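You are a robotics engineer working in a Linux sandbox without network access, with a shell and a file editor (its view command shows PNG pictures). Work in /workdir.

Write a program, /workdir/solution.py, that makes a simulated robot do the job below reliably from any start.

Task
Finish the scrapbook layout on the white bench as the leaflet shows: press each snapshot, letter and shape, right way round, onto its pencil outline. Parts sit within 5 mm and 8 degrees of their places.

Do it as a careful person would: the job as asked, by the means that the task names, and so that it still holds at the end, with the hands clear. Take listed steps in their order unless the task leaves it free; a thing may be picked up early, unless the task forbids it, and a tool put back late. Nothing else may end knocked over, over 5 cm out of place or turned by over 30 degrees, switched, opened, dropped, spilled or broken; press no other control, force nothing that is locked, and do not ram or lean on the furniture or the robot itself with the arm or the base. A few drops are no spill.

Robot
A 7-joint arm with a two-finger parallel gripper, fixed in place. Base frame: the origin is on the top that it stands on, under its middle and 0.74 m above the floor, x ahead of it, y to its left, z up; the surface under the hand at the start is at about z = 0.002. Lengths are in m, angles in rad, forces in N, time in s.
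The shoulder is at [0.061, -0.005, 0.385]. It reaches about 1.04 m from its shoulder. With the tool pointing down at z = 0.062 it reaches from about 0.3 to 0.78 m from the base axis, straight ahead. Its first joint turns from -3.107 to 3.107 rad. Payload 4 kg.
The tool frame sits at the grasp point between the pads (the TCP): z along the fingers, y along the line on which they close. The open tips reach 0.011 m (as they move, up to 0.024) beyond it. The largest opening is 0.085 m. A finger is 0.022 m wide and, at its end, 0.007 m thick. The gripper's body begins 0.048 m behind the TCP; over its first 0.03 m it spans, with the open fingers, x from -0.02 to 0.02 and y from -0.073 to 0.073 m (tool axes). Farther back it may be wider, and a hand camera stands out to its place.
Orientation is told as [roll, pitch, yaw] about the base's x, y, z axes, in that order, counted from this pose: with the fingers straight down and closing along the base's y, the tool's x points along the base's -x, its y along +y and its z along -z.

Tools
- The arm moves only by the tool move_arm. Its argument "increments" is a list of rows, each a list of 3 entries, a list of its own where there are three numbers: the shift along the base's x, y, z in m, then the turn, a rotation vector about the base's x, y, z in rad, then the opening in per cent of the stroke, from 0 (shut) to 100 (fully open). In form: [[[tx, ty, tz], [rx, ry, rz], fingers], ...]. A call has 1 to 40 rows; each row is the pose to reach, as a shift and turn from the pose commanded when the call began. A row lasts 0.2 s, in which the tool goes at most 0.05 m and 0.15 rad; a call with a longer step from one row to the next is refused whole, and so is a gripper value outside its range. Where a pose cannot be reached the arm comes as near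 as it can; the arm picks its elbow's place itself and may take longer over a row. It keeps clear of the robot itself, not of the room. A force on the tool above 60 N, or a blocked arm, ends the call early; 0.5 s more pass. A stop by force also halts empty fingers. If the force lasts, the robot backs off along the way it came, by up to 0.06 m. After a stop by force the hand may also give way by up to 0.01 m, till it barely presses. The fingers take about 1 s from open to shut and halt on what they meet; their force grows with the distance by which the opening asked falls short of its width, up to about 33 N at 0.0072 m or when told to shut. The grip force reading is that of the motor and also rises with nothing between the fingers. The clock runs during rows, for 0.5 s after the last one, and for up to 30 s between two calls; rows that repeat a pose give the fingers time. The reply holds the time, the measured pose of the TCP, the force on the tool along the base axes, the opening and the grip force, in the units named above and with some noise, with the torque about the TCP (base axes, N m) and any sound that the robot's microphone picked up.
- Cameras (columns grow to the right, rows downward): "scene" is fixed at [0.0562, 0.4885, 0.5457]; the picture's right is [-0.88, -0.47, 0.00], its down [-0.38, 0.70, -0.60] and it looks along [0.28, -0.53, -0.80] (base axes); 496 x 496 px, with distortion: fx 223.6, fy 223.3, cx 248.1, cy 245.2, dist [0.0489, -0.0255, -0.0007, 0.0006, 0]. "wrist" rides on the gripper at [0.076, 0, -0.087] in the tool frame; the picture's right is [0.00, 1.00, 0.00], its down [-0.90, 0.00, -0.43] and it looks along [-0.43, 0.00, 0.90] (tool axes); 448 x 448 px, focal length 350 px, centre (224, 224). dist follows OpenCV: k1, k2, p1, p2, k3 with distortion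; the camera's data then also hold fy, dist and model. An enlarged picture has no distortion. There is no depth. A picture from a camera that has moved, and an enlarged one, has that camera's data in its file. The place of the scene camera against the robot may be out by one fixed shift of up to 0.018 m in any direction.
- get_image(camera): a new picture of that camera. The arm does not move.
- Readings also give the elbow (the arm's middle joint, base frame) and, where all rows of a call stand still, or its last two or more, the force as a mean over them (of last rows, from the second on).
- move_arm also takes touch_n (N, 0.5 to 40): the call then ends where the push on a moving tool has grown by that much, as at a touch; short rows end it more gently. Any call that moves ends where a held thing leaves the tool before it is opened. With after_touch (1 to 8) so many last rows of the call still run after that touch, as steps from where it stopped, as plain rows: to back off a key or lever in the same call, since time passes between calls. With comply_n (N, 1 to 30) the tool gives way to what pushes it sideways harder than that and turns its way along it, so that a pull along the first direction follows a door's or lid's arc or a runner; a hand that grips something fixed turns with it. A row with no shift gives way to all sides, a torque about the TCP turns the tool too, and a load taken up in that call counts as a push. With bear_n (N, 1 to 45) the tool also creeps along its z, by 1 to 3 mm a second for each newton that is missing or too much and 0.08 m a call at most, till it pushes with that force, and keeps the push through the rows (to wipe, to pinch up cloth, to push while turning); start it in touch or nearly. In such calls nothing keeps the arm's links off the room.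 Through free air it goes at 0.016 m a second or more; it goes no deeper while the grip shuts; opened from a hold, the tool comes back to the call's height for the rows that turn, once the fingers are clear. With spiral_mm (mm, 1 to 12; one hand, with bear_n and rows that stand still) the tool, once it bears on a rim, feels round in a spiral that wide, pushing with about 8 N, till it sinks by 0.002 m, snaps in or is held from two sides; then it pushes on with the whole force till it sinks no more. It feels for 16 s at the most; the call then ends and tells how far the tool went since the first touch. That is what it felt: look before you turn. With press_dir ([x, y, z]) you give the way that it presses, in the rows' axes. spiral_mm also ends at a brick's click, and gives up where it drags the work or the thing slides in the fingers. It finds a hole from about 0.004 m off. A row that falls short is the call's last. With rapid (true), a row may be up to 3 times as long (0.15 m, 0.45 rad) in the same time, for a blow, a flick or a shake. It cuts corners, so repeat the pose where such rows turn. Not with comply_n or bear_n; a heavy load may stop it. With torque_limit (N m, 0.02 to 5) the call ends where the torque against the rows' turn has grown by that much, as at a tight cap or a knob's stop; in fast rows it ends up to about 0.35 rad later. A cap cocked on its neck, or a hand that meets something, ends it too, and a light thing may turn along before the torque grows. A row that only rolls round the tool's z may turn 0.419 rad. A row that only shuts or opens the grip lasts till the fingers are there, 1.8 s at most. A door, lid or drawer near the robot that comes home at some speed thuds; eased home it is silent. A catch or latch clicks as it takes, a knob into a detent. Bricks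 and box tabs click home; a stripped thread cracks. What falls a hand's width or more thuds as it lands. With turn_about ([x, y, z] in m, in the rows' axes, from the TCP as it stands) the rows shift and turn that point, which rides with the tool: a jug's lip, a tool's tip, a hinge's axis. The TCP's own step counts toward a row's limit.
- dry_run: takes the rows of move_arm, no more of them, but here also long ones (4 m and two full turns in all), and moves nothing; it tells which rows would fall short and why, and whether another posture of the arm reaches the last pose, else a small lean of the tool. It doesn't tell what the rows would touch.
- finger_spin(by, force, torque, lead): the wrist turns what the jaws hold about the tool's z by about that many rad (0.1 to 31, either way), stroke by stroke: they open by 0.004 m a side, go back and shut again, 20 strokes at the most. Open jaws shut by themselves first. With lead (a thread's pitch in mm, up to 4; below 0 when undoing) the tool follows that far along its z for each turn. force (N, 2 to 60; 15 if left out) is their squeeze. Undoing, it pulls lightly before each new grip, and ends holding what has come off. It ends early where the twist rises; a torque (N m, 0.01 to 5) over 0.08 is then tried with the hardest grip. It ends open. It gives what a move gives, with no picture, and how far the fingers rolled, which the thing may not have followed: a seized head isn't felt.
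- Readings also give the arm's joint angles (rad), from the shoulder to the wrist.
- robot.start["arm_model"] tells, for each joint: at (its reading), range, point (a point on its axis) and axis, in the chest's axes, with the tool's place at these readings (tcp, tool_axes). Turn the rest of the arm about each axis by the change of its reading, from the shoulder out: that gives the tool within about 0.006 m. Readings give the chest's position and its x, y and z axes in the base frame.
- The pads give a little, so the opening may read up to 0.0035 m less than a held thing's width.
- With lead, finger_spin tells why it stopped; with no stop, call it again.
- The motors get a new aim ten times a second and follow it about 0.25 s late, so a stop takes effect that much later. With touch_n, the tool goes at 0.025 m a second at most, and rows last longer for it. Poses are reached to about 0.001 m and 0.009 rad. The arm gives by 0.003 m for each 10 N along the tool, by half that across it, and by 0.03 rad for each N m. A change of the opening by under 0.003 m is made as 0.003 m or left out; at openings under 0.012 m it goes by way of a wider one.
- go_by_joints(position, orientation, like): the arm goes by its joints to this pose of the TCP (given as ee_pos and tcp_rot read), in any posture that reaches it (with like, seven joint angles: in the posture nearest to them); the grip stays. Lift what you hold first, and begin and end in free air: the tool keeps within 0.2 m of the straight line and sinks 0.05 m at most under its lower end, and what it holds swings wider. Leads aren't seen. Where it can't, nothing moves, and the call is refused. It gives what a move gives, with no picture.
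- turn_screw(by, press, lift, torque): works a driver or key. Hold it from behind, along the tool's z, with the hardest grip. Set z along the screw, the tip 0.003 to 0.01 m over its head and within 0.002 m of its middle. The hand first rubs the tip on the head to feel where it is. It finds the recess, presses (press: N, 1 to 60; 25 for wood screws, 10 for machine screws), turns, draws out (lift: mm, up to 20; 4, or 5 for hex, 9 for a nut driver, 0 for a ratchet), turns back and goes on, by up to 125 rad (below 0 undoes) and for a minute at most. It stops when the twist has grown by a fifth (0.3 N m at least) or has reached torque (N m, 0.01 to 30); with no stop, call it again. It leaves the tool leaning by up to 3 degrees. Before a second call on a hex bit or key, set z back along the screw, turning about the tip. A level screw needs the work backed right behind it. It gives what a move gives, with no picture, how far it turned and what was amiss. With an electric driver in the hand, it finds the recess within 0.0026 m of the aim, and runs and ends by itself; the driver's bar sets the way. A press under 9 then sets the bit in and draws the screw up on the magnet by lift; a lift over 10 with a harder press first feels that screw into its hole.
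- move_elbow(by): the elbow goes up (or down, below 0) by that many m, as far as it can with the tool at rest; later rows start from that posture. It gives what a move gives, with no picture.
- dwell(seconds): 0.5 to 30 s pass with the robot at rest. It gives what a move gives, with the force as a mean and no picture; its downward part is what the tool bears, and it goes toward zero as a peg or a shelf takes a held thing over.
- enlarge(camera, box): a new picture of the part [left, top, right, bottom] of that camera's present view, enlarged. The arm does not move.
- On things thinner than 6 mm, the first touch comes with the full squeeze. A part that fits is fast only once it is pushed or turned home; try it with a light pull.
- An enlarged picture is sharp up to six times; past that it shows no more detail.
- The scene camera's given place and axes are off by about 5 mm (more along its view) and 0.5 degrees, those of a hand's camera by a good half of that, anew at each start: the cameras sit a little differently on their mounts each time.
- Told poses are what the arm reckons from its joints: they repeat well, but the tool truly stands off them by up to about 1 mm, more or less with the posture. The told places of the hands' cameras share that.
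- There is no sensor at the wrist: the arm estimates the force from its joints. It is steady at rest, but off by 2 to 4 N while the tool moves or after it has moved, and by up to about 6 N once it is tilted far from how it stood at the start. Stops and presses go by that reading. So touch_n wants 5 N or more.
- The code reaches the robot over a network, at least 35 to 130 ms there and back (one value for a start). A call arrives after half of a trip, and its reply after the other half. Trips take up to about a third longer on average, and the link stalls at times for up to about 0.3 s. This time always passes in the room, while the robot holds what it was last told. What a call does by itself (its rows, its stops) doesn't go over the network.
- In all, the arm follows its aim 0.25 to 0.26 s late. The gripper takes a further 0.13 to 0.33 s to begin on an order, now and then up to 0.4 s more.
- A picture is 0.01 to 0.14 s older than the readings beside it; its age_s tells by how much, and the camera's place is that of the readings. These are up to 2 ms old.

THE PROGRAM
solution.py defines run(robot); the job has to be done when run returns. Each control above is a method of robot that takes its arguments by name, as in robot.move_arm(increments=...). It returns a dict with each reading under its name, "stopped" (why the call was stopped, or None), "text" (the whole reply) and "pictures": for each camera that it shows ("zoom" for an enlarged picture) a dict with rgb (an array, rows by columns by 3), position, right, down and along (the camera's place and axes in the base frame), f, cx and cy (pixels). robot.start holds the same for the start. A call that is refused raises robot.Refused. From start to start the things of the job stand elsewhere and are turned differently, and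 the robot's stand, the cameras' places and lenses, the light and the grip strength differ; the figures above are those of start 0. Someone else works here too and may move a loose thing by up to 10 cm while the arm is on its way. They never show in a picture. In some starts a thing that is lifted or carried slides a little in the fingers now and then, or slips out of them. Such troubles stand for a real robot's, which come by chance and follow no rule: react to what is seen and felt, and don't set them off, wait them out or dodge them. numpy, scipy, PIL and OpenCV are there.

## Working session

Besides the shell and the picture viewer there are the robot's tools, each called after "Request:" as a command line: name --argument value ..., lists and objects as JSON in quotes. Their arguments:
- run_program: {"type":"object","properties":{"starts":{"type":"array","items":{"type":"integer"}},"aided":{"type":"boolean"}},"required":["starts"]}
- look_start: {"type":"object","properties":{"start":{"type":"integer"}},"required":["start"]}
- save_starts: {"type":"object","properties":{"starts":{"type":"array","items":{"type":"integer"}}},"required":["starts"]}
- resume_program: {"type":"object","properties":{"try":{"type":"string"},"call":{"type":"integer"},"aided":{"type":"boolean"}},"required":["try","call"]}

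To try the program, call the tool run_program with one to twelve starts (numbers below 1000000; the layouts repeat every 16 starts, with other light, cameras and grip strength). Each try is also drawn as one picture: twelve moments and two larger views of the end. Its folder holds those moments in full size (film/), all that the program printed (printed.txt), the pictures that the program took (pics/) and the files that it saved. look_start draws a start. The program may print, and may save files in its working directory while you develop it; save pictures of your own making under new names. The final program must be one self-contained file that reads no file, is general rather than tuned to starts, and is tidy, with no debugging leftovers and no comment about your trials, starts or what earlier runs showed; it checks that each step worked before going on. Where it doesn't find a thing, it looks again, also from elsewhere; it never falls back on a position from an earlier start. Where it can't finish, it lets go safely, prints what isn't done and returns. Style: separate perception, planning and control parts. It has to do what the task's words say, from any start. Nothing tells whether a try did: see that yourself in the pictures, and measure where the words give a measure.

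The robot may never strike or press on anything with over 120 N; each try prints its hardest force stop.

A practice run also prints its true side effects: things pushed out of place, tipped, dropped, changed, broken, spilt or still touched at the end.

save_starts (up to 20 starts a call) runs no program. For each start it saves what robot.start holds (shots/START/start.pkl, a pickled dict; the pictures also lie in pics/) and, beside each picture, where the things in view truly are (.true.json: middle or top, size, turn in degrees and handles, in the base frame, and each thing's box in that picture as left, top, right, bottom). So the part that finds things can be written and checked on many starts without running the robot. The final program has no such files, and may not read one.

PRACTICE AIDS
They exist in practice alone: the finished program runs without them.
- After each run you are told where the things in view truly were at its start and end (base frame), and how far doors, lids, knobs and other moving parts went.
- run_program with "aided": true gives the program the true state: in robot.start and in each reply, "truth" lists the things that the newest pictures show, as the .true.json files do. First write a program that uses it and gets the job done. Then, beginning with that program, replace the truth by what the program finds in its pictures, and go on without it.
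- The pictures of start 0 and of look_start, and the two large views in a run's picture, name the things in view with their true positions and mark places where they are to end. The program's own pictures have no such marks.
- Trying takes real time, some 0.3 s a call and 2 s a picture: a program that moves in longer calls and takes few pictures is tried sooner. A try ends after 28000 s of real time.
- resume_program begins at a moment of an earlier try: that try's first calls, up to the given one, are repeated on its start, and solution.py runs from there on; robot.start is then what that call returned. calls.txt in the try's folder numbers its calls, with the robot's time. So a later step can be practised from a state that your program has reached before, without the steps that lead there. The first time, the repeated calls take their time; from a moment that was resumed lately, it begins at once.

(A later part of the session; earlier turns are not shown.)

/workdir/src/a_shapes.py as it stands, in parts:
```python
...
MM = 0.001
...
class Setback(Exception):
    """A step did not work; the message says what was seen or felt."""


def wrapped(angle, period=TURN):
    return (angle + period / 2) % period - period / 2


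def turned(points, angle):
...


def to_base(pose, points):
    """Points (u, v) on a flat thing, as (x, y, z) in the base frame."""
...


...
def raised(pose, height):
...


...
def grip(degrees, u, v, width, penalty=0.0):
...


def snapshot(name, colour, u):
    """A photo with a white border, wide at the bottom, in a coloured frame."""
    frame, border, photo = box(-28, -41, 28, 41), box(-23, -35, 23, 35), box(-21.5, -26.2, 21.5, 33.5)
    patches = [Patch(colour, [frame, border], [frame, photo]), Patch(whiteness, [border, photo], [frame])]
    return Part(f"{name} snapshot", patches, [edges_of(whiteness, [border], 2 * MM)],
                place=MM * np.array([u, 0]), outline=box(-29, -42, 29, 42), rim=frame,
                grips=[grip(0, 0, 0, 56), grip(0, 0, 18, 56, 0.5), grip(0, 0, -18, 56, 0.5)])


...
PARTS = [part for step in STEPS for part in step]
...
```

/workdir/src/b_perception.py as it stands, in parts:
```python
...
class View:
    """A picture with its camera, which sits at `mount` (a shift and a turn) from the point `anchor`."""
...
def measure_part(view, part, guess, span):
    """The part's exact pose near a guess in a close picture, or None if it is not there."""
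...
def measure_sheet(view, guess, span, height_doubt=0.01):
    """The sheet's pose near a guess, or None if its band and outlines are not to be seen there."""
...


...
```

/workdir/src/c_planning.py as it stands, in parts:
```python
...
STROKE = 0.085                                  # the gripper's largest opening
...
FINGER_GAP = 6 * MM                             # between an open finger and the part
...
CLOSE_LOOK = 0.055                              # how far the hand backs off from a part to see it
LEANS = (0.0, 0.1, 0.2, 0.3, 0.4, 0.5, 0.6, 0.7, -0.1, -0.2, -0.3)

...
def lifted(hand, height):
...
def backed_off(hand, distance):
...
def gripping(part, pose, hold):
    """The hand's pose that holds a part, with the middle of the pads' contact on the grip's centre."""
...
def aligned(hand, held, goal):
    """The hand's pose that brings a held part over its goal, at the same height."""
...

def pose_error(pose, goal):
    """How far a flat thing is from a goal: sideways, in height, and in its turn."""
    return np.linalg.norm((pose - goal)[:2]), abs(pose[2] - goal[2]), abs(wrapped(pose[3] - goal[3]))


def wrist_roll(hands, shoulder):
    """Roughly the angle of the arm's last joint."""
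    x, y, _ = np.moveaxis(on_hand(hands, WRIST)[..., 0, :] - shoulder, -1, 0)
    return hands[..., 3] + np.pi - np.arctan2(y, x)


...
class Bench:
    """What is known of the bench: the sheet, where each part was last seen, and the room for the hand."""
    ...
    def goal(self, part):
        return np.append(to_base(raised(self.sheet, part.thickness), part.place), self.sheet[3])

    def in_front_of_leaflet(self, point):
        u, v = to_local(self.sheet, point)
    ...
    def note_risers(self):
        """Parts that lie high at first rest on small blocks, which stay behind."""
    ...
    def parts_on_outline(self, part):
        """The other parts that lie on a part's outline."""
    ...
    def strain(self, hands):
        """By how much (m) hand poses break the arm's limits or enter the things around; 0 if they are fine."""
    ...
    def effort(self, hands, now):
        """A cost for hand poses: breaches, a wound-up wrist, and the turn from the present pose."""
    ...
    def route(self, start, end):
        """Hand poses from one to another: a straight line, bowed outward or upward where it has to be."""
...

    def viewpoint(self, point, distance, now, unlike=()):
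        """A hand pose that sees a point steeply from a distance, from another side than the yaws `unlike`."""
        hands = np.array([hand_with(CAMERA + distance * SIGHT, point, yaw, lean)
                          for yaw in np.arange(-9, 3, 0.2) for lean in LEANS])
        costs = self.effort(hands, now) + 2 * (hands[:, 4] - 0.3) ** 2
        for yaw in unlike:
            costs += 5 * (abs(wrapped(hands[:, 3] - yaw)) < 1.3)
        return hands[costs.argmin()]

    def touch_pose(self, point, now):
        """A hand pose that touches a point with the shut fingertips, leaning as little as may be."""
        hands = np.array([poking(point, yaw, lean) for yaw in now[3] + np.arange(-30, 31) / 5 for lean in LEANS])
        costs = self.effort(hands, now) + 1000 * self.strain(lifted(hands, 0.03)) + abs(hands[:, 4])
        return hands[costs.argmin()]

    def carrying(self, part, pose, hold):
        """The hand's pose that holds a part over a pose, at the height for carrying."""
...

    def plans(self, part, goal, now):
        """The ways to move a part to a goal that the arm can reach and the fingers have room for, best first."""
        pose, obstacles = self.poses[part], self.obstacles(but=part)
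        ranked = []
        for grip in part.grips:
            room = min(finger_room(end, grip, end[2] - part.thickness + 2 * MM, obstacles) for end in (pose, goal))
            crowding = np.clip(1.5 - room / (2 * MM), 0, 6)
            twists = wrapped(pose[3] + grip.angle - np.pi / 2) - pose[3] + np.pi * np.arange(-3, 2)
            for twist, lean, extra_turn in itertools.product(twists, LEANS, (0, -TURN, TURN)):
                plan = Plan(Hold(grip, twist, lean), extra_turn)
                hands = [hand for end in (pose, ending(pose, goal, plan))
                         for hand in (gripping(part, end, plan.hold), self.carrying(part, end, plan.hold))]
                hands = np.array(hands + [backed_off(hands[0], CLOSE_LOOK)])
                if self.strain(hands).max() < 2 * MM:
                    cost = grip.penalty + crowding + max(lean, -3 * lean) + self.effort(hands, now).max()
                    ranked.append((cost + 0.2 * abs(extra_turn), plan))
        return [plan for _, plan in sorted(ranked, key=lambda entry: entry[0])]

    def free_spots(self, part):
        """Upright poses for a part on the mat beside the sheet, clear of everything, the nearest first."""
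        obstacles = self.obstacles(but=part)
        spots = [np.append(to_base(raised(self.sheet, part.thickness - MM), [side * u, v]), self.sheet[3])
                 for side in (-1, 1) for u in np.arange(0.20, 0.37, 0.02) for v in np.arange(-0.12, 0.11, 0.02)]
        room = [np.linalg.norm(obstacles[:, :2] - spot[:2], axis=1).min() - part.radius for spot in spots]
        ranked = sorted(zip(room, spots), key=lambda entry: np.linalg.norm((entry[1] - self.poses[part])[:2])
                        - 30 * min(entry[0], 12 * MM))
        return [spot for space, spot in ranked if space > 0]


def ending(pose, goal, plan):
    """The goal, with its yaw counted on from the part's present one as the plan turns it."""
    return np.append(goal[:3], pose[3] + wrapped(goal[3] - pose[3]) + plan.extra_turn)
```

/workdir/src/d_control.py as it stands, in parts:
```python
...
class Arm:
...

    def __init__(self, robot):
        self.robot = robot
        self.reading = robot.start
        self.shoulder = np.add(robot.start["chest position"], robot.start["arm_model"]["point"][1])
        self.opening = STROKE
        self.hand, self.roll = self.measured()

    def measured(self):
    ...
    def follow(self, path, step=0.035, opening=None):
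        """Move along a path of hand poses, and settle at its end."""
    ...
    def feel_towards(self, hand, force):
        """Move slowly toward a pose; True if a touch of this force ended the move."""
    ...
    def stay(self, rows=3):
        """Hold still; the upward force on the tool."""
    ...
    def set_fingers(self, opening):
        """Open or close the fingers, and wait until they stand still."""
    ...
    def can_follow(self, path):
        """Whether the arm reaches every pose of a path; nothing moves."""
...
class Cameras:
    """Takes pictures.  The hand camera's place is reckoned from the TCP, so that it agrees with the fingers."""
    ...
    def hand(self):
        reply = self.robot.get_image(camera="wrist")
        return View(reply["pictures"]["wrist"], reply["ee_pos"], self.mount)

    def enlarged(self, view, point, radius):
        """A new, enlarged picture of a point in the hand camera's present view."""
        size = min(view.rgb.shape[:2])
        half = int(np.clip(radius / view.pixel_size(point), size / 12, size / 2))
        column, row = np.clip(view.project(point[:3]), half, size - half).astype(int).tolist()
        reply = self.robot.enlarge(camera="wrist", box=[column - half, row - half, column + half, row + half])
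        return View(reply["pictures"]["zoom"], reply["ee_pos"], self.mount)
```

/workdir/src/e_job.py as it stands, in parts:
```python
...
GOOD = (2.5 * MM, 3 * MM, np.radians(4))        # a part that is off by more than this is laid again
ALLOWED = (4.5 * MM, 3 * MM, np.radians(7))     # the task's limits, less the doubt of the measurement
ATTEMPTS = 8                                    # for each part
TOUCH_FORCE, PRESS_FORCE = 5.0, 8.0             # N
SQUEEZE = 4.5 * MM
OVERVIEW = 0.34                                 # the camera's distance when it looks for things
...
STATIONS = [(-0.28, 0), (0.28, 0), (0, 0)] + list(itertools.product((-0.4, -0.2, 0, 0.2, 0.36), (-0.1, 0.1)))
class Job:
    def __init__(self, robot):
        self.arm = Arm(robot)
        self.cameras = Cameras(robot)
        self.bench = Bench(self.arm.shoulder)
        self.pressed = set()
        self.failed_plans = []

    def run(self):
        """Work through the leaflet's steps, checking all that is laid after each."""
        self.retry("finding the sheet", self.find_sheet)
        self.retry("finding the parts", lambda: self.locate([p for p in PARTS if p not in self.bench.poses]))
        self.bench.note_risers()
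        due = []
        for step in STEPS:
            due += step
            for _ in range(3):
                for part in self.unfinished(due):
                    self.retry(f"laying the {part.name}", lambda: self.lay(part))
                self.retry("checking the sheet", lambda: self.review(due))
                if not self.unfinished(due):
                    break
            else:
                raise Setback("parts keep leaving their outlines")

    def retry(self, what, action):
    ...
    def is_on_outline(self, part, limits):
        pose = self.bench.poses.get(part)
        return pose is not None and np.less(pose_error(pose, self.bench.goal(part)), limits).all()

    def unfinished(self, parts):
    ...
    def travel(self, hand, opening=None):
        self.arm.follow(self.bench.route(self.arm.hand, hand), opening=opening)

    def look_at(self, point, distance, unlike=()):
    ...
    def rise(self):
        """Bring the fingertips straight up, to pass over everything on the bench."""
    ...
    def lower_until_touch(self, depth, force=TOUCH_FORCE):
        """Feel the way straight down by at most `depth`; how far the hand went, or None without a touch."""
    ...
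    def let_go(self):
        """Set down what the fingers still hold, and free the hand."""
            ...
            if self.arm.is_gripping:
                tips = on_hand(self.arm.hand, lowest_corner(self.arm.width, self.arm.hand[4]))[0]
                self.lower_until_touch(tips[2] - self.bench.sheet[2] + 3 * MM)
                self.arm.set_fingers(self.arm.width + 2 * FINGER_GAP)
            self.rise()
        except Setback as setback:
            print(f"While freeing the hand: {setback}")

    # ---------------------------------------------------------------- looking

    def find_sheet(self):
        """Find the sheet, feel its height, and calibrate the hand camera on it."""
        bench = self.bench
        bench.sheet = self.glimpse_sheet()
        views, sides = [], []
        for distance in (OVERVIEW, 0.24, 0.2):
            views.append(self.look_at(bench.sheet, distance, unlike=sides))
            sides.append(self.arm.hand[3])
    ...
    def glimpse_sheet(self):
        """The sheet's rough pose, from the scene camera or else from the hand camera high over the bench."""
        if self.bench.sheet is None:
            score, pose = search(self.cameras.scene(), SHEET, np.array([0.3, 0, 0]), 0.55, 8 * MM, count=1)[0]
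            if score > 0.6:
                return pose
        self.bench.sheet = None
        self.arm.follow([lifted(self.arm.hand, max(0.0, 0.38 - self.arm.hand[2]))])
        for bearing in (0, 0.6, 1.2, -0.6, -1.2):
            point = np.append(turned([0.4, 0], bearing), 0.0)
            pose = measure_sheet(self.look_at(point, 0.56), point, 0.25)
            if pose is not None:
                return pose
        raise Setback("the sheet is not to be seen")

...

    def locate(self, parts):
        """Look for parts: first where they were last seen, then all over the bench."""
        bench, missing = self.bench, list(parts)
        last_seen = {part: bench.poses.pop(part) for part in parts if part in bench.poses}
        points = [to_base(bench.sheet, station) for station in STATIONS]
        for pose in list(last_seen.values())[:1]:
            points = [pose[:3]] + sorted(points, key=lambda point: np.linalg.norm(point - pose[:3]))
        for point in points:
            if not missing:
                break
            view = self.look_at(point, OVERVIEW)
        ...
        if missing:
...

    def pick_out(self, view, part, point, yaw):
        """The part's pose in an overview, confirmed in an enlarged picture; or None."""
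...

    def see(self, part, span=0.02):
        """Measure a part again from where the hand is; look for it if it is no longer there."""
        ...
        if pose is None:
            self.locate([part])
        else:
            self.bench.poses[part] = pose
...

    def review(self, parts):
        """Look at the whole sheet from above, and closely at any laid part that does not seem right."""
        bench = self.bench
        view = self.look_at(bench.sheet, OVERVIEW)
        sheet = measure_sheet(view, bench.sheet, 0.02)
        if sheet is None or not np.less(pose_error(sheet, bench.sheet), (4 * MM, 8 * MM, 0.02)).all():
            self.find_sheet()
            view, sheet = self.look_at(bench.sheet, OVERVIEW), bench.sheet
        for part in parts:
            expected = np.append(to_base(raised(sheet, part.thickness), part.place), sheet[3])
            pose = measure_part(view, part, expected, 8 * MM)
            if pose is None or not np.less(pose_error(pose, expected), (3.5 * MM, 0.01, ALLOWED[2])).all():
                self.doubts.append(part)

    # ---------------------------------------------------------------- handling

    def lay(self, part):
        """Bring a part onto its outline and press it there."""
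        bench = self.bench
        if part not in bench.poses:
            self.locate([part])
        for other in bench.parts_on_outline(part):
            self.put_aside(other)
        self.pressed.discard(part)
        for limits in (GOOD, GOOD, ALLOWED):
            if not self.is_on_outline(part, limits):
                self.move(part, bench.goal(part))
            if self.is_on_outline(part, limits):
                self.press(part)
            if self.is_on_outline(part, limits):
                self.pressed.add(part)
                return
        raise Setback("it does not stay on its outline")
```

```bash
cd /workdir && python3 - <<'EOF'
s=open('src/e_job.py').read()
s=s[:s.index('    def review(self, parts):')]
s=s.replace("ALLOWED = (4.5 * MM, 3 * MM, np.radians(7))     # the task's limits, less the doubt of the measurement",
"ALLOWED = (4 * MM, 3 * MM, np.radians(6.5))     # the task's limits, less the doubt of the measurement")
s=s.replace("        self.failed_plans = []\n","        self.failed_holds = []\n")
s=s.replace('''        self.retry("finding the parts", lambda: self.locate([p for p in PARTS if p not in self.bench.poses]))
''','''        self.retry("finding the parts", lambda: self.survey(PARTS))
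''')
old=s[s.index('        self.bench.sheet = None\n        self.arm.follow([lifted(self.arm.hand, max(0.0'):s.index('            pose = measure_sheet(self.look_at(point, 0.56)')]
s=s.replace(old,'''        self.travel(lifted(self.arm.hand, max(0.0, 0.4 - self.arm.hand[2])))
        for bearing in (0.3, -0.2, 0.8):
            point = np.append(turned([0.34, 0], bearing), 0.0)
''')
old=s[s.index('    def locate(self, parts):'):s.index('    def pick_out(')]
s=s.replace(old,'''    def survey(self, parts, near=None):
        """Look for parts all over the bench, beginning near a point if one is given; those not found."""
        bench, missing = self.bench, list(parts)
        points = [to_base(bench.sheet, station) for station in STATIONS]
        if near is not None:
            points = sorted(points + [near[:3]], key=lambda point: np.linalg.norm(point - near[:3]))
        for point in points:
            if not missing:
                break
            view = self.look_at(point, OVERVIEW)
            for part in list(missing):
                pose = self.pick_out(view, part, point, bench.poses.get(part, bench.sheet)[3])
                if pose is not None:
                    bench.poses[part] = pose
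                    missing.remove(part)
        return missing

    def locate(self, part):
        if self.survey([part], near=self.bench.poses.get(part)):
            raise Setback(f"the {part.name} is not to be seen")

''')
s=s.replace("            self.locate([part])\n        else:","            self.locate(part)\n        else:")
s+='''    def review(self, parts):
        """Look at the whole sheet from above, and closely at any laid part that does not seem right."""
        bench = self.bench
        view = self.look_at(bench.sheet, OVERVIEW)
        sheet = measure_sheet(view, bench.sheet, 0.02)
        if sheet is None or not is_near(sheet, bench.sheet, (4 * MM, 8 * MM, 0.02)):
            self.find_sheet()
            view, sheet = self.look_at(bench.sheet, OVERVIEW), bench.sheet
        for part in parts:
            expected = outline_pose(sheet, part)
            pose = measure_part(view, part, expected, 8 * MM)
            if pose is None or not is_near(pose, expected, (3 * MM, 8 * MM, GOOD[2])):
                self.travel(bench.viewpoint(bench.poses[part], 0.2, self.arm.hand))
                self.see(part)

    # ---------------------------------------------------------------- handling

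    def lay(self, part):
        """Bring a part onto its outline and press it there."""
        bench = self.bench
        self.pressed.discard(part)
        if part not in bench.poses:
            self.locate(part)
        for other in bench.parts_on_outline(part):
            self.put_aside(other)
        if not self.is_on_outline(part, GOOD) and not bench.plans(part, bench.goal(part), self.arm.hand):
            self.put_aside(part)
        for limits in (GOOD, GOOD, ALLOWED):
            if not self.is_on_outline(part, limits):
                self.move(part, bench.goal(part))
            if self.is_on_outline(part, limits):
                self.press(part)
            if self.is_on_outline(part, limits):
                self.pressed.add(part)
                return
        raise Setback("it does not stay on its outline")

    def put_aside(self, part):
        """Set a part down upright on a free spot of the mat."""
        self.pressed.discard(part)
        for spot in self.bench.free_spots(part)[:20]:
            if self.bench.plans(part, spot, self.arm.hand):
                return self.move(part, spot)
        raise Setback(f"there is no way to put the {part.name} aside")

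    def move(self, part, goal):
        """Take a part, set it down at a goal, and look where it lies."""
        plan = self.approach(part, goal)
        source = self.bench.poses[part]
        try:
            self.grasp(part, plan.hold)
            self.carry(part, plan.hold, ending(source, goal, plan))
        except Setback:
            self.failed_holds.append(plan.hold)
            if self.arm.is_gripping:
                self.carry(part, plan.hold, source)
            self.rise()
            self.survey(PARTS if self.arm.was_obstructed else [part], near=self.arm.hand * [1, 1, 0, 0, 0])
            raise
        self.step_back(part)

    def approach(self, part, goal):
        """Bring the open hand close over a part, in a hold that can be kept up to the goal; that plan."""
        bench = self.bench
        for _ in range(ATTEMPTS):
            expected = bench.poses[part]
            plans = bench.plans(part, goal, self.arm.hand, self.failed_holds)
            if not plans:
                raise Setback(f"the {part.name} lies where no hold reaches both it and its place")
            plan = plans[0]
            try:
                self.travel(backed_off(gripping(part, expected, plan.hold), CLOSE_LOOK),
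                            plan.hold.grip.width + 2 * FINGER_GAP)
            except Setback:
                self.failed_holds.append(plan.hold)
                raise
            if self.see(part) and is_near(bench.poses[part], expected, (8 * MM, 0.01, 0.15)):
                if self.arm.can_follow(bench.whole_path(part, goal, plan)):
                    return plan
                self.failed_holds.append(plan.hold)
        raise Setback(f"no hold on the {part.name} can be reached")

    def grasp(self, part, hold):
        hand = gripping(part, self.bench.poses[part], hold)
        self.arm.follow([lifted(hand, 0.015)], step=0.02)
        if self.arm.feel_towards(hand, TOUCH_FORCE + 2) and self.arm.hand[2] > hand[2] + 2 * MM:
            self.arm.was_obstructed = True
            raise Setback("the fingers met something beside it")
        for squeeze in (SQUEEZE, SQUEEZE + 3.5 * MM, SQUEEZE + 7 * MM):
            self.arm.set_fingers(hold.grip.width - squeeze)
            if self.arm.is_gripping:
                return
        self.arm.set_fingers(hold.grip.width + 2 * FINGER_GAP)
        raise Setback("the fingers closed on nothing")

    def carry(self, part, hold, goal):
        """Carry the held part low over to a goal, line it up by sight, and set it down by touch."""
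        arm, bench = self.arm, self.bench
        over, down = bench.carrying(part, goal, hold), gripping(part, goal, hold)
        arm.follow([lifted(arm.hand, max(0.0, bench.carrying(part, bench.poses[part], hold)[2] - arm.hand[2]))], step=0.01)
        arm.follow(bench.route(arm.hand, over), step=0.025)
        if not arm.is_gripping:
            raise Setback("it slipped out of the fingers")
        expected = raised(goal, over[2] - down[2])
        held = measure_part(self.cameras.hand(), part, expected, 0.015)
        if held is not None:
            down = lifted(aligned(arm.hand, held, goal), down[2] - arm.hand[2])
        margin = 0.009
        arm.follow([lifted(down, over[2] - down[2] - 0.01), lifted(down, margin)], step=0.01)
        self.lower_until_touch(margin + 4 * MM)
        if arm.hand[2] > down[2] + 3.5 * MM:
            self.lower_until_touch(arm.hand[2] - down[2] + 2 * MM, TOUCH_FORCE + 3)
        if arm.hand[2] > down[2] + 4.5 * MM:
            self.arm.was_obstructed = True
            raise Setback("something lies under it")
        arm.set_fingers(hold.grip.width + 2 * FINGER_GAP)
        bench.poses[part] = goal

    def step_back(self, part):
        """Lift the hand off a part and look at it."""
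        look = backed_off(self.arm.hand, CLOSE_LOOK)
        self.arm.follow([lifted(self.arm.hand, 0.015)], step=0.01)
        self.arm.follow([look], step=0.02, opening=part.grips[0].width + 2 * FINGER_GAP)
        self.see(part)

    def press(self, part):
        """Press the middle of a part down with the shut fingertips."""
        arm = self.arm
        touch = self.bench.touch_pose(self.bench.poses[part], arm.hand)
        self.travel(lifted(touch, 0.025), opening=0)
        arm.follow([lifted(touch, 0.008)], step=0.01)
        arm.set_fingers(0)
        idle = arm.stay()
        self.lower_until_touch(0.012)
        for _ in range(4):
            arm.follow([lifted(arm.hand, -1.5 * MM)])
            if arm.stay(rows=4) - idle > PRESS_FORCE:
                return self.step_back(part)
        raise Setback("the fingertips do not bear on it")


def run(robot):
    job = Job(robot)
    try:
        job.run()
    except Setback as setback:
        print(f"Giving up: {setback}")
    job.withdraw()
    left = job.unfinished(PARTS)
    print("Not done: " + ", ".join(part.name for part in left) if left else "All parts are pressed onto their outlines.")
'''
s=s.replace("np.less(pose_error(pose, self.bench.goal(part)), limits).all()","is_near(pose, self.bench.goal(part), limits)")
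s=s.replace('''    # ---------------------------------------------------------------- looking
''','''    def withdraw(self):
        """End with the empty hand high over the sheet."""
        self.let_go()
        if self.bench.sheet is not None:
            try:
                self.travel(self.bench.viewpoint(self.bench.sheet, OVERVIEW, self.arm.hand), STROKE)
            except Setback as setback:
                print(f"While withdrawing: {setback}")

    # ---------------------------------------------------------------- looking
''')
open('src/e_job.py','w').write(s)

p=open('src/c_planning.py').read()
old=p[p.index('def pose_error('):p.index('def wrist_roll(')]
p=p.replace(old,'''def is_near(pose, goal, limits):
    """Whether a flat thing is within limits of a goal: sideways, in height, and in its turn."""
    errors = np.linalg.norm((pose - goal)[:2]), abs(pose[2] - goal[2]), abs(wrapped(pose[3] - goal[3]))
    return np.less(errors, limits).all()


def outline_pose(sheet, part):
    """The pose of a part that lies on its outline."""
    return np.append(to_base(raised(sheet, part.thickness), part.place), sheet[3])


def ending(pose, goal, plan):
    """The goal, with its yaw counted on from the part's present one as the plan turns it."""
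    return np.append(goal[:3], pose[3] + wrapped(goal[3] - pose[3]) + plan.extra_turn)


''')
p=p[:p.rindex('\n\ndef ending(')]
p=p.replace("        return np.append(to_base(raised(self.sheet, part.thickness), part.place), self.sheet[3])\n\n    def in_front","        return outline_pose(self.sheet, part)\n\n    def in_front")
p=p.replace("def plans(self, part, goal, now):","def plans(self, part, goal, now, failed=()):")
p=p.replace('''                    ranked.append((cost + 0.2 * abs(extra_turn), plan))
''','''                    cost += sum(0.2 + 0.5 * (hold.lean == lean) for hold in failed
                                if hold.grip is grip and abs(hold.twist - twist) < 0.1)
                    ranked.append((cost + 0.2 * abs(extra_turn), plan))
''')
p=p.replace('''    def free_spots(self, part):''','''    def whole_path(self, part, goal, plan):
        """The hand's way from taking a part to setting it down."""
        ends = self.poses[part], ending(self.poses[part], goal, plan)
        low = [gripping(part, end, plan.hold) for end in ends]
        return np.vstack([low[0], self.route(*[self.carrying(part, end, plan.hold) for end in ends]), low[1]])

    def free_spots(self, part):''')
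p=p.replace('''        costs = self.effort(hands, now) + 1000 * self.strain(lifted(hands, 0.03)) + abs(hands[:, 4])
''','''        costs = self.effort(hands, now) + 1000 * self.strain(lifted(hands, 0.025))
        costs += np.maximum(hands[:, 4], -3 * hands[:, 4]) + 0.5 * abs(hands[:, 3] - now[3])
''')
open('src/c_planning.py','w').write(p)
c=open('src/d_control.py').read()
c=c.replace("        self.opening = STROKE\n        self.hand,","        self.opening = STROKE\n        self.was_obstructed = False\n        self.hand,")
open('src/d_control.py','w').write(c)
EOF
cat > dev/log.py <<'EOF'


# ---- development logging ----
import pickle, time, traceback
np.set_printoptions(precision=4, suppress=True, linewidth=220)
_TRUTH = {}
class _Spy:
    def __init__(s, robot):
        s._r = robot; s.start = robot.start; s.Refused = robot.Refused; s.n = 0; s.store = []
    def __getattr__(s, name):
        f = getattr(s._r, name)
        def call(**kw):
            s.n += 1
            r = f(**kw)
            t = r.get('truth')
            if t:
                for x in (t if isinstance(t, list) else t['things']): _TRUTH[x['name']] = x
            if name == 'move_arm':
                extra = [x for x in r['text'].split('\n') if not x.startswith(('t:','ee_pos','tcp_rot','ft_force','torque','gripper_w','grasp_f','joint','elbow','chest','stopped in row'))]
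                print(f"  #{s.n} t{r['t']} n{len(kw['increments'])}{'T' if 'touch_n' in kw else ''}", r['ee_pos'], r['tcp_rot'], 'F', r['ft_force'], 'w', r['gripper_width'], r['grasp_force'], 'q', np.round(r['joint angles'], 2).tolist(), 'el', np.round(r['elbow'], 2).tolist(), (r['stopped'] or '')[:110], extra or '')
            elif name == 'dry_run':
                if 'every row is in reach' not in r['text']: print(f'  #{s.n} dry', len(kw['increments']), r['text'][:400])
            else:
                s.store.append((s.n, name, {k: v for k, v in r.items() if k != 'text'}))
            return r
        return call
def _true(part):
    n = part.name.lower()
    key = 'foam sticker ' + n[-1] if n.startswith('letter') else n.split()[0] + ' framed' if 'snapshot' in n else 'foam ' + n
    for k, t in _TRUTH.items():
        if k.endswith(key) or k.startswith(key): return t
_bs = best_sighting
def best_sighting(view, part, guess, span):
    s = _bs(view, part, guess, span); t = _true(part); e = ''
    if t: e = 'err ' + str(np.round([1e3*(s.pose[0]-t['centre'][0]), 1e3*(s.pose[1]-t['centre'][1]), 1e3*(s.pose[2]-t['foot_top_z'][1]), np.degrees(wrapped(s.pose[3]-np.radians(t['yaw'])))], 1)) + f" tilt {t['tilt']}"
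    print(f'    sight {part.name} {s.pose} like {s.likeness:.2f} share {s.edge_share:.2f} dguess', np.round((s.pose-guess)*[1e3,1e3,1e3,57.3],1), e)
    return s
_cal = calibrate
def calibrate(*a):
    r = _cal(*a); print('    calibrate', a[1], '->', r[0], (r[1]-a[2])*1e3, r[2]); return r
def _wrap(name):
    f = getattr(Job, name)
    def g(self, *a, **k):
        print('>', name, *[getattr(x, 'name', None) or (f'grip {np.degrees(x.grip.angle):.0f} twist {x.twist:.2f} lean {x.lean}' if isinstance(x, Hold) else '') for x in a])
        return f(self, *a, **k)
    setattr(Job, name, g)
for _n in ('find_sheet', 'survey', 'review', 'lay', 'put_aside', 'approach', 'grasp', 'carry', 'press', 'let_go', 'withdraw'): _wrap(_n)
_run = run
def run(robot):
    spy = _Spy(robot); t = time.time()
    try: _run(spy)
    except Exception: print(traceback.format_exc())
    print('real', round(time.time() - t), 'cpu', round(time.process_time()), 'calls', spy.n)
    pickle.dump(spy.store, open('store.pkl', 'wb'))
EOF
cat > build.sh <<'EOF'
#!/bin/sh
cd /workdir
cat src/a_shapes.py src/b_perception.py src/c_planning.py src/d_control.py src/e_job.py > solution.py
[ "$1" = dev ] && cat dev/log.py >> solution.py
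python3 -m py_compile solution.py && rm -rf __pycache__ && wc -l solution.py
EOF
chmod +x build.sh && ./build.sh && cat > dev/t4.py <<'EOF'
import time
exec(open('solution.py').read())
np.set_printoptions(precision=3,suppress=True,linewidth=200)
Q=dict(C=(-291,8),R=(-357,86),O=(-225,-70),P=(-357,8),F=(-357,-70),U=(-291,86),N=(-225,8),heart=(-291,-73),flower=(-225,86),teal=(282,80),pink=(235,-40),green=(330,-40))
key=lambda p:p.name.replace('letter ','').replace(' snapshot','')
for S in ([0.31,0.12,0.004,-np.pi/2],[0.31,0.17,0.004,-np.pi/2],[0.31,0.02,0.004,-np.pi/2],[0.375,-0.064,0.004,-2.356]):
    b=Bench(np.array([0.061,-0.005,0.385])); b.sheet=S=np.array(S)
    for p in PARTS: b.poses[p]=np.append(to_base(raised(S,0.007+p.thickness),MM*np.array(Q[key(p)])),S[3])
    b.note_risers(); now=np.array([0.4,0.2,0.28,0,0]); print('SHEET',S)
    sides=[]
    for d in (0.34,0.24,0.2):
        v=b.viewpoint(S,d,now,sides); sides.append(v[3]); print(' view',v,b.strain(v),b.strain(b.route(now,v)).max()); now=v
    for st in STATIONS:
        v=b.viewpoint(to_base(S,st),0.34,now); r=b.route(now,v); now=v
        if b.strain(r).max()>0: print(' station',st,v,b.strain(v),b.strain(r).max())
    for p in PARTS:
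        t=time.time(); pl=b.plans(p,b.goal(p),now); t=time.time()-t
        if not pl: print(p.name,'NONE'); continue
        h=pl[0].hold; path=b.whole_path(p,b.goal(p),pl[0]); look=backed_off(path[0],CLOSE_LOOK)
        tp=b.touch_pose(b.goal(p),backed_off(path[-1],CLOSE_LOOK))
        print(p.name,len(pl),'grip',round(np.degrees(h.grip.angle)),'yaw',path[0][3].round(2),path[-1][3].round(2),'lean',h.lean,'roll',wrist_roll(path[[0,-1]],b.shoulder),'strain',(b.strain(path).max()*1e3).round(1),(b.strain(b.route(now,look)).max()*1e3).round(1),'zmax',path[:,2].max().round(3),'press',tp[3:],(b.strain(backed_off(tp,CLOSE_LOOK))*1e3).round(1),round(t,2))
        now=backed_off(tp,CLOSE_LOOK); b.poses[p]=b.goal(p)
EOF
python3 dev/t4.py
```

```text
1134 solution.py
SHEET [ 0.31   0.12   0.004 -1.571]
 view [ 0.309  0.122  0.235 -1.2    0.3  ] 0.0 0.0
 view [ 0.3    0.128  0.136 -3.8    0.3  ] 0.0 0.0
 view [ 0.31   0.119  0.098 -5.2    0.1  ] 0.0 0.0
green snapshot 17 grip 0 yaw -3.14 -3.14 lean 0.0 roll [ 0.776 -0.148] strain 0.1 0.0 zmax 0.053 press [-3.142  0.   ] 0.0 0.18
pink snapshot 32 grip 0 yaw -3.14 -3.14 lean -0.1 roll [ 0.427 -0.417] strain 0.0 0.0 zmax 0.054 press [-3.142  0.   ] 0.0 0.19
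teal snapshot 48 grip 0 yaw -3.14 -3.14 lean 0.0 roll [ 0.445 -0.708] strain 0.0 0.0 zmax 0.053 press [-3.142  0.   ] 0.0 0.19
letter P 32 grip 90 yaw -1.57 -1.57 lean 0.0 roll [0.486 1.249] strain 0.0 0.0 zmax 0.056 press [-1.571  0.   ] 0.0 0.12
letter O 34 grip 90 yaw -1.57 -1.57 lean 0.0 roll [0.473 1.164] strain 0.0 0.0 zmax 0.056 press [-1.571  0.   ] 0.0 0.12
letter R 36 grip 90 yaw -1.57 -1.57 lean 0.0 roll [0.604 1.064] strain 0.0 0.0 zmax 0.056 press [-1.571  0.   ] 0.0 0.13
letter C 38 grip 90 yaw -1.57 -1.57 lean 0.0 roll [0.554 0.991] strain 0.0 0.0 zmax 0.056 press [-1.571  0.   ] 0.0 0.13
letter N 3 grip 90 yaw -1.57 -1.57 lean 0.7 roll [1.062 2.498] strain 0.0 0.0 zmax 0.058 press [-1.571  0.7  ] 0.0 0.12
letter U 4 grip 90 yaw -4.71 -4.71 lean 0.5 roll [-2.609 -2.543] strain 0.0 123.0 zmax 0.058 press [-4.712  0.5  ] 0.0 0.12
letter F 8 grip 90 yaw -4.71 -4.71 lean 0.4 roll [-2.856 -2.574] strain 0.0 0.0 zmax 0.058 press [-4.712  0.4  ] 0.0 0.11
flower 22 grip 0 yaw -3.14 -3.14 lean 0.0 roll [-0.807 -0.985] strain 0.0 0.0 zmax 0.056 press [-3.142  0.   ] 0.0 0.18
heart 26 grip 0 yaw -3.14 -3.14 lean 0.0 roll [-1.156 -0.071] strain 0.0 0.0 zmax 0.055 press [-3.142  0.   ] 0.0 0.12
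SHEET [ 0.31   0.17   0.004 -1.571]
 view [ 0.309  0.172  0.235 -1.     0.3  ] 0.0 0.0
 view [ 0.298  0.173  0.136 -3.4    0.3  ] 0.0 0.0
 view [ 0.311  0.179  0.098 -4.8    0.2  ] 0.0 0.0
green snapshot 34 grip 0 yaw -3.14 -3.14 lean 0.0 roll [ 0.638 -0.336] strain 0.0 0.0 zmax 0.053 press [-3.142  0.   ] 0.0 0.18
pink snapshot 28 grip 0 yaw -3.14 -3.14 lean -0.2 roll [ 0.217 -0.512] strain 0.0 0.0 zmax 0.055 press [-3.142  0.   ] 0.0 0.18
teal snapshot 43 grip 0 yaw -3.14 -3.14 lean 0.0 roll [ 0.314 -0.813] strain 0.0 0.0 zmax 0.053 press [-3.142  0.   ] 0.0 0.18
letter P 33 grip 90 yaw -1.57 -1.57 lean 0.0 roll [0.446 1.128] strain 0.0 0.0 zmax 0.056 press [-1.571  0.   ] 0.0 0.13
letter O 38 grip 90 yaw -1.57 -1.57 lean 0.0 roll [0.421 1.052] strain 0.0 0.0 zmax 0.056 press [-1.571  0.   ] 0.0 0.13
letter R 32 grip 90 yaw -1.57 -1.57 lean 0.0 roll [0.559 0.963] strain 0.0 0.0 zmax 0.056 press [-1.571  0.   ] 0.0 0.13
letter C 37 grip 90 yaw -1.57 -1.57 lean 0.0 roll [0.504 0.899] strain 0.0 0.0 zmax 0.056 press [-1.571  0.   ] 0.0 0.13
letter N 9 grip 90 yaw -4.71 -4.71 lean 0.5 roll [-2.706 -2.565] strain 0.0 0.0 zmax 0.058 press [-4.712  0.5  ] 0.0 0.13
letter U 3 grip 90 yaw -4.71 -4.71 lean 0.4 roll [-2.624 -2.586] strain 0.0 0.0 zmax 0.058 press [-4.512  0.4  ] 0.0 0.12
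letter F 12 grip 90 yaw -1.57 -1.57 lean -0.2 roll [0.29  0.587] strain 0.0 0.0 zmax 0.058 press [-1.771 -0.2  ] 0.0 0.13
flower 38 grip 60 yaw -2.09 -2.09 lean 0.0 roll [ 0.174 -0.03 ] strain 0.0 0.0 zmax 0.056 press [-2.094  0.   ] 0.0 0.19
heart 34 grip 0 yaw -3.14 -3.14 lean 0.0 roll [-1.197 -0.207] strain 0.0 0.0 zmax 0.055 press [-3.142  0.   ] 0.0 0.13
SHEET [ 0.31   0.02   0.004 -1.571]
 view [ 0.31   0.022  0.235 -1.6    0.3  ] 0.0 0.0
 view [ 0.306  0.032  0.136 -4.4    0.3  ] 0.0 0.0
 view [ 0.32   0.021  0.098 -3.     0.   ] 0.0 0.0
green snapshot 34 grip 0 yaw -3.14 -3.14 lean 0.0 roll [0.97  0.248] strain 0.0 0.0 zmax 0.053 press [-3.142  0.   ] 0.0 0.18
pink snapshot 11 grip 0 yaw -3.14 -3.14 lean -0.1 roll [ 0.715 -0.088] strain 0.0 0.0 zmax 0.054 press [-3.142 -0.1  ] 0.0 0.18
teal snapshot 31 grip 0 yaw -3.14 -3.14 lean 0.0 roll [ 0.663 -0.426] strain 0.0 0.0 zmax 0.053 press [-3.142  0.   ] 0.0 0.19
letter P 26 grip 90 yaw -1.57 -1.57 lean 0.0 roll [0.586 1.519] strain 0.0 0.0 zmax 0.056 press [-1.571  0.   ] 0.0 0.13
letter O 24 grip 90 yaw -1.57 -1.57 lean 0.0 roll [0.621 1.422] strain 0.0 0.0 zmax 0.056 press [-1.571  0.   ] 0.0 0.13
letter R 35 grip 90 yaw -1.57 -1.57 lean 0.0 roll [0.715 1.304] strain 0.0 0.0 zmax 0.056 press [-1.571  0.   ] 0.0 0.13
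letter C 36 grip 90 yaw -1.57 -1.57 lean 0.0 roll [0.684 1.213] strain 0.0 0.0 zmax 0.056 press [-1.571  0.   ] 0.0 0.13
letter N 10 grip 90 yaw -1.57 -1.57 lean 0.4 roll [1.111 2.537] strain 0.0 0.0 zmax 0.058 press [-1.571  0.5  ] 0.0 0.12
letter U 5 grip 90 yaw -1.57 -1.57 lean 0.6 roll [1.185 2.574] strain 0.0 0.0 zmax 0.058 press [-1.571  0.6  ] 0.0 0.12
letter F 1 grip 90 yaw -4.71 -4.71 lean 0.7 roll [-2.848 -2.54 ] strain 0.0 180.7 zmax 0.058 press [-4.712  0.7  ] 0.0 0.12
flower 10 grip 0 yaw 0.0 0.0 lean 0.3 roll [2.613 2.688] strain 0.0 0.0 zmax 0.058 press [0.  0.3] 0.0 0.18
heart 31 grip 0 yaw -3.14 -3.14 lean 0.0 roll [-1.046  0.204] strain 0.0 0.0 zmax 0.055 press [-3.142  0.   ] 0.0 0.13
SHEET [ 0.375 -0.064  0.004 -2.356]
 view [ 0.375 -0.062  0.235 -1.8    0.3  ] 0.0 0.0
 view [ 0.376 -0.064  0.137 -3.2    0.2  ] 0.0 0.0
 view [ 0.373 -0.046  0.096 -4.6    0.3  ] 0.0 0.0
green snapshot 38 grip 0 yaw -3.93 -3.93 lean 0.0 roll [ 0.59  -0.336] strain 0.0 0.0 zmax 0.053 press [-3.927  0.   ] 0.0 0.19
pink snapshot 25 grip 0 yaw -3.93 -3.93 lean -0.1 roll [ 0.21  -0.546] strain 0.0 0.0 zmax 0.054 press [-3.927  0.   ] 0.0 0.19
teal snapshot 45 grip 0 yaw -3.93 -3.93 lean 0.0 roll [ 0.288 -0.794] strain 0.0 0.0 zmax 0.053 press [-3.927  0.   ] 0.0 0.19
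letter P 32 grip 90 yaw -2.36 -2.36 lean 0.0 roll [0.465 1.132] strain 0.0 0.0 zmax 0.056 press [-2.356  0.   ] 0.0 0.13
letter O 39 grip 90 yaw -2.36 -2.36 lean 0.0 roll [0.446 1.058] strain 0.0 0.0 zmax 0.056 press [-2.356  0.   ] 0.0 0.13
letter R 29 grip 90 yaw -2.36 -2.36 lean 0.0 roll [0.574 0.972] strain 0.0 0.0 zmax 0.056 press [-2.356  0.   ] 0.0 0.12
letter C 36 grip 90 yaw -2.36 -2.36 lean 0.0 roll [0.524 0.91 ] strain 0.0 0.0 zmax 0.056 press [-2.356  0.   ] 0.0 0.13
letter N 9 grip 90 yaw -5.5 -5.5 lean 0.4 roll [-2.666 -2.463] strain 0.0 0.0 zmax 0.058 press [-5.498  0.5  ] 0.0 0.14
letter U 5 grip 90 yaw -5.5 -5.5 lean 0.3 roll [-2.586 -2.487] strain 0.0 0.0 zmax 0.058 press [-5.498  0.3  ] 0.0 0.12
letter F 14 grip 90 yaw -2.36 -2.36 lean -0.2 roll [0.31  0.622] strain 0.0 0.0 zmax 0.058 press [-2.356 -0.2  ] 0.0 0.12
flower 47 grip 120 yaw -1.83 -1.83 lean 0.0 roll [1.236 1.051] strain 0.0 0.0 zmax 0.056 press [-1.832  0.   ] 0.0 0.19
heart 33 grip 0 yaw -3.93 -3.93 lean 0.0 roll [-1.173 -0.212] strain 0.0 0.0 zmax 0.055 press [-3.927  0.   ] 0.0 0.13
```

```bash
cd /workdir && python3 - <<'EOF'
a=open('src/a_shapes.py').read()
a=a.replace('''    """A step did not work; the message says what was seen or felt."""
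''','''    """A step did not work; the message says what was seen or felt."""


class Obstacle(Setback):
    """The hand met something that was not known to be there."""
''')
open('src/a_shapes.py','w').write(a)
s=open('src/e_job.py').read()
s=s.replace('''            self.arm.was_obstructed = True
            raise Setback("the fingers met something beside it")''','''            raise Obstacle("the fingers met something beside it")''')
s=s.replace('''            self.arm.was_obstructed = True
            raise Setback("something lies under it")''','''            raise Obstacle("something lies under it")''')
s=s.replace('''        except Setback:
            self.failed_holds.append(plan.hold)
            if self.arm.is_gripping:''','''        except Setback as setback:
            self.failed_holds.append(plan.hold)
            if self.arm.is_gripping:''')
s=s.replace("PARTS if self.arm.was_obstructed else [part], near=self.arm.hand * [1, 1, 0, 0, 0])","PARTS if isinstance(setback, Obstacle) else [part], near=self.arm.hand[:3] * [1, 1, 0])")
s=s.replace("self.arm.follow(self.bench.route(self.arm.hand, hand), opening=opening)","self.arm.follow(self.bench.free_route(self.arm.hand, hand), opening=opening)")
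s=s.replace('''                if self.arm.can_follow(bench.whole_path(part, goal, plan)):
''','''                path = bench.whole_path(part, goal, plan)
                if bench.strain(path).max() < 4 * MM and self.arm.can_follow(path):
''')
open('src/e_job.py','w').write(s)
c=open('src/d_control.py').read()
c=c.replace("        self.was_obstructed = False\n","")
open('src/d_control.py','w').write(c)
p=open('src/c_planning.py').read()
p=p.replace("0.6, 0.7, -0.1","0.6, 0.7, 0.8, -0.1")
p=p.replace('''    def viewpoint(self''','''    def free_route(self, start, end):
        """A route for the empty hand.  Where the direct one is tight, the hand turns high over the sheet."""
        routes = [self.route(start, end)]
        if self.sheet is not None:
            leave, arrive = (np.append(raised(self.sheet, 0.2)[:3], [hand[3], 0]) for hand in (start, end))
            routes.append(np.vstack([self.route(*leg) for leg in ((start, leave), (leave, arrive), (arrive, end))]))
        return min(routes, key=lambda path: max(self.strain(path).sum(), 0.01))

    def viewpoint(self''')
open('src/c_planning.py','w').write(p)
EOF
sed -i 's/b.route(now/b.free_route(now/g' dev/t4.py; ./build.sh && python3 dev/t4.py | awk '/SHEET|station|letter [NUF]|flower/' ; ./build.sh dev
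```

```text
1144 solution.py
SHEET [ 0.31   0.12   0.004 -1.571]
letter N 5 grip 90 yaw -1.57 -1.57 lean 0.7 roll [1.062 2.498] strain 0.0 0.0 zmax 0.058 press [-1.571  0.7  ] 0.0 0.14
letter U 5 grip 90 yaw -4.71 -4.71 lean 0.5 roll [-2.609 -2.543] strain 0.0 0.0 zmax 0.058 press [-4.712  0.5  ] 0.0 0.14
letter F 9 grip 90 yaw -4.71 -4.71 lean 0.4 roll [-2.856 -2.574] strain 0.0 0.0 zmax 0.058 press [-4.712  0.4  ] 0.0 0.14
flower 23 grip 0 yaw -3.14 -3.14 lean 0.0 roll [-0.807 -0.985] strain 0.0 0.0 zmax 0.056 press [-3.142  0.   ] 0.0 0.2
SHEET [ 0.31   0.17   0.004 -1.571]
letter N 9 grip 90 yaw -4.71 -4.71 lean 0.5 roll [-2.706 -2.565] strain 0.0 0.0 zmax 0.058 press [-4.712  0.5  ] 0.0 0.14
letter U 3 grip 90 yaw -4.71 -4.71 lean 0.4 roll [-2.624 -2.586] strain 0.0 0.0 zmax 0.058 press [-4.512  0.4  ] 0.0 0.14
letter F 12 grip 90 yaw -1.57 -1.57 lean -0.2 roll [0.29  0.587] strain 0.0 0.0 zmax 0.058 press [-1.771 -0.2  ] 0.0 0.14
flower 40 grip 60 yaw -2.09 -2.09 lean 0.0 roll [ 0.174 -0.03 ] strain 0.0 0.0 zmax 0.056 press [-2.094  0.   ] 0.0 0.21
SHEET [ 0.31   0.02   0.004 -1.571]
letter N 11 grip 90 yaw -1.57 -1.57 lean 0.4 roll [1.111 2.537] strain 0.0 0.0 zmax 0.058 press [-1.571  0.5  ] 0.0 0.16
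letter U 7 grip 90 yaw -1.57 -1.57 lean 0.6 roll [1.185 2.574] strain 0.0 0.0 zmax 0.058 press [-1.571  0.6  ] 0.0 0.18
letter F 2 grip 90 yaw -4.71 -4.71 lean 0.7 roll [-2.848 -2.54 ] strain 0.0 0.0 zmax 0.058 press [-4.712  0.7  ] 0.0 0.14
flower 12 grip 0 yaw 0.0 0.0 lean 0.3 roll [2.613 2.688] strain 0.0 0.0 zmax 0.058 press [0.  0.3] 0.0 0.21
SHEET [ 0.375 -0.064  0.004 -2.356]
letter N 9 grip 90 yaw -5.5 -5.5 lean 0.4 roll [-2.666 -2.463] strain 0.0 0.0 zmax 0.058 press [-5.498  0.5  ] 0.0 0.14
letter U 5 grip 90 yaw -5.5 -5.5 lean 0.3 roll [-2.586 -2.487] strain 0.0 0.0 zmax 0.058 press [-5.498  0.3  ] 0.0 0.14
letter F 14 grip 90 yaw -2.36 -2.36 lean -0.2 roll [0.31  0.622] strain 0.0 0.0 zmax 0.058 press [-2.356 -0.2  ] 0.0 0.14
flower 50 grip 120 yaw -1.83 -1.83 lean 0.0 roll [1.236 1.051] strain 0.0 0.0 zmax 0.056 press [-1.832  0.   ] 0.0 0.2
1198 solution.py
```

Request:
run_program --starts '[0]' --aided true

```text
start 0: the program ran to its end; ended at 4 s after 3 calls; force stops 0; side effects: none; picture: runs/007_start0/film.png
truly, at the start (base frame, m): foam sticker c middle [0.318, 0.411, 0.014], turned -90.0 degrees; foam sticker r middle [0.396, 0.477, 0.014], turned -90.0 degrees; foam sticker o middle [0.24, 0.345, 0.014], turned -90.0 degrees; foam sticker p middle [0.318, 0.477, 0.014], turned -90.0 degrees; foam sticker f middle [0.24, 0.477, 0.014], turned -90.0 degrees; foam sticker u middle [0.396, 0.411, 0.014], turned -90.0 degrees; foam sticker n middle [0.318, 0.345, 0.014], turned -90.0 degrees; teal framed snapshot middle [0.39, -0.162, 0.014], turned -90.0 degrees; pink framed snapshot middle [0.27, -0.115, 0.014], turned -90.0 degrees; green framed snapshot middle [0.27, -0.21, 0.014], turned -90.0 degrees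; red foam heart middle [0.237, 0.411, 0.014], turned -90.0 degrees; blue foam flower middle [0.396, 0.345, 0.015], turned -90.0 degrees; scrapbook layout leaflet middle [0.586, 0.114, 0.133], turned -89.0 degrees; pencil marked layout sheet middle [0.31, 0.12, 0.004], turned -90.0 degrees
truly, at the end (base frame, m): foam sticker c middle [0.318, 0.411, 0.014], turned -90.0 degrees; foam sticker r middle [0.396, 0.477, 0.014], turned -90.0 degrees; foam sticker o middle [0.24, 0.345, 0.014], turned -90.0 degrees; foam sticker p middle [0.318, 0.477, 0.014], turned -90.0 degrees; foam sticker f middle [0.24, 0.477, 0.014], turned -90.0 degrees; foam sticker u middle [0.396, 0.411, 0.014], turned -90.0 degrees; foam sticker n middle [0.318, 0.345, 0.014], turned -90.0 degrees; teal framed snapshot middle [0.39, -0.162, 0.014], turned -90.0 degrees; pink framed snapshot middle [0.27, -0.115, 0.014], turned -90.0 degrees; green framed snapshot middle [0.27, -0.21, 0.014], turned -90.0 degrees; red foam heart middle [0.237, 0.411, 0.014], turned -90.0 degrees; blue foam flower middle [0.396, 0.345, 0.015], turned -90.0 degrees; pencil marked layout sheet middle [0.31, 0.12, 0.004], turned -90.0 degrees; scrapbook layout leaflet middle [0.586, 0.114, 0.133], turned -89.0 degrees
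> find_sheet
  #2 t4.2 n13 [0.3316, 0.1054, 0.2302] [-0.003, 0.302, -1.204] F [1.8, 1.0, 0.4] w 0.0853 0.0 q [-0.18, 0.33, -0.3, 2.22, -0.3, 0.7, 2.07] el [0.19, -0.03, 0.78]  
Traceback (most recent call last):
  File "solution.py", line 1195, in run
    try: _run(spy)
         ~~~~^^^^^
  File "solution.py", line 1139, in run
    job.run()
    ~~~~~~~^^
  File "solution.py", line 834, in run
    self.retry("finding the sheet", self.find_sheet)
    ~~~~~~~~~~^^^^^^^^^^^^^^^^^^^^^^^^^^^^^^^^^^^^^^
  File "solution.py", line 852, in retry
    return action()
  File "solution.py", line 1189, in g
    return f(self, *a, **k)
  File "solution.py", line 915, in find_sheet
    views.append(self.look_at(bench.sheet, distance, unlike=sides))
                 ~~~~~~~~~~~~^^^^^^^^^^^^^^^^^^^^^^^^^^^^^^^^^^^^^
  File "solution.py", line 872, in look_at
    return self.cameras.hand()
           ~~~~~~~~~~~~~~~~~^^
  File "solution.py", line 798, in hand
    return View(reply["pictures"]["wrist"], reply["ee_pos"], self.mount)
                                            ~~~~~^^^^^^^^^^
KeyError: 'ee_pos'

real 6 cpu 1 calls 3
```

```bash
cd /workdir && python3 - <<'EOF'
c=open('src/d_control.py').read()
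c=c.replace('''    def __init__(self, robot):
        self.robot = robot
        picture = robot.start["pictures"]["wrist"]''','''    def __init__(self, robot, arm):
        self.robot, self.arm = robot, arm
        picture = robot.start["pictures"]["wrist"]''')
c=c.replace('''        reply = self.robot.get_image(camera="wrist")
        return View(reply["pictures"]["wrist"], reply["ee_pos"], self.mount)''','''        picture = self.robot.get_image(camera="wrist")["pictures"]["wrist"]
        return View(picture, self.arm.reading["ee_pos"], self.mount)''')
c=c.replace('''        return View(reply["pictures"]["zoom"], reply["ee_pos"], self.mount)''','''        return View(reply["pictures"]["zoom"], view.anchor, self.mount)''')
open('src/d_control.py','w').write(c)
s=open('src/e_job.py').read()
s=s.replace("Cameras(robot)","Cameras(robot, self.arm)")
open('src/e_job.py','w').write(s)
d=open('dev/log.py').read()
d=d.replace("s.store.append((s.n, name, {k: v for k, v in r.items() if k != 'text'}))","s.store.append((s.n, name, {k: v for k, v in r.items() if k != 'text'}, s.last))")
d=d.replace("            if name == 'move_arm':\n","            if name == 'move_arm':\n                s.last = {k: r[k] for k in ('ee_pos', 'tcp_rot')}\n").replace("s.n = 0;","s.n = 0; s.last = None;")
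d=d.replace("_TRUTH = {}\n","_TRUTH = {}\nimport builtins\n_LOG = open('log.txt', 'w')\ndef print(*a):\n    builtins.print(*a, file=_LOG, flush=True)\n    if not str(a[0]).startswith(('  ', '>')): builtins.print(*a)\n")
open('dev/log.py','w').write(d)
EOF
./build.sh dev
```

```text
1204 solution.py
```

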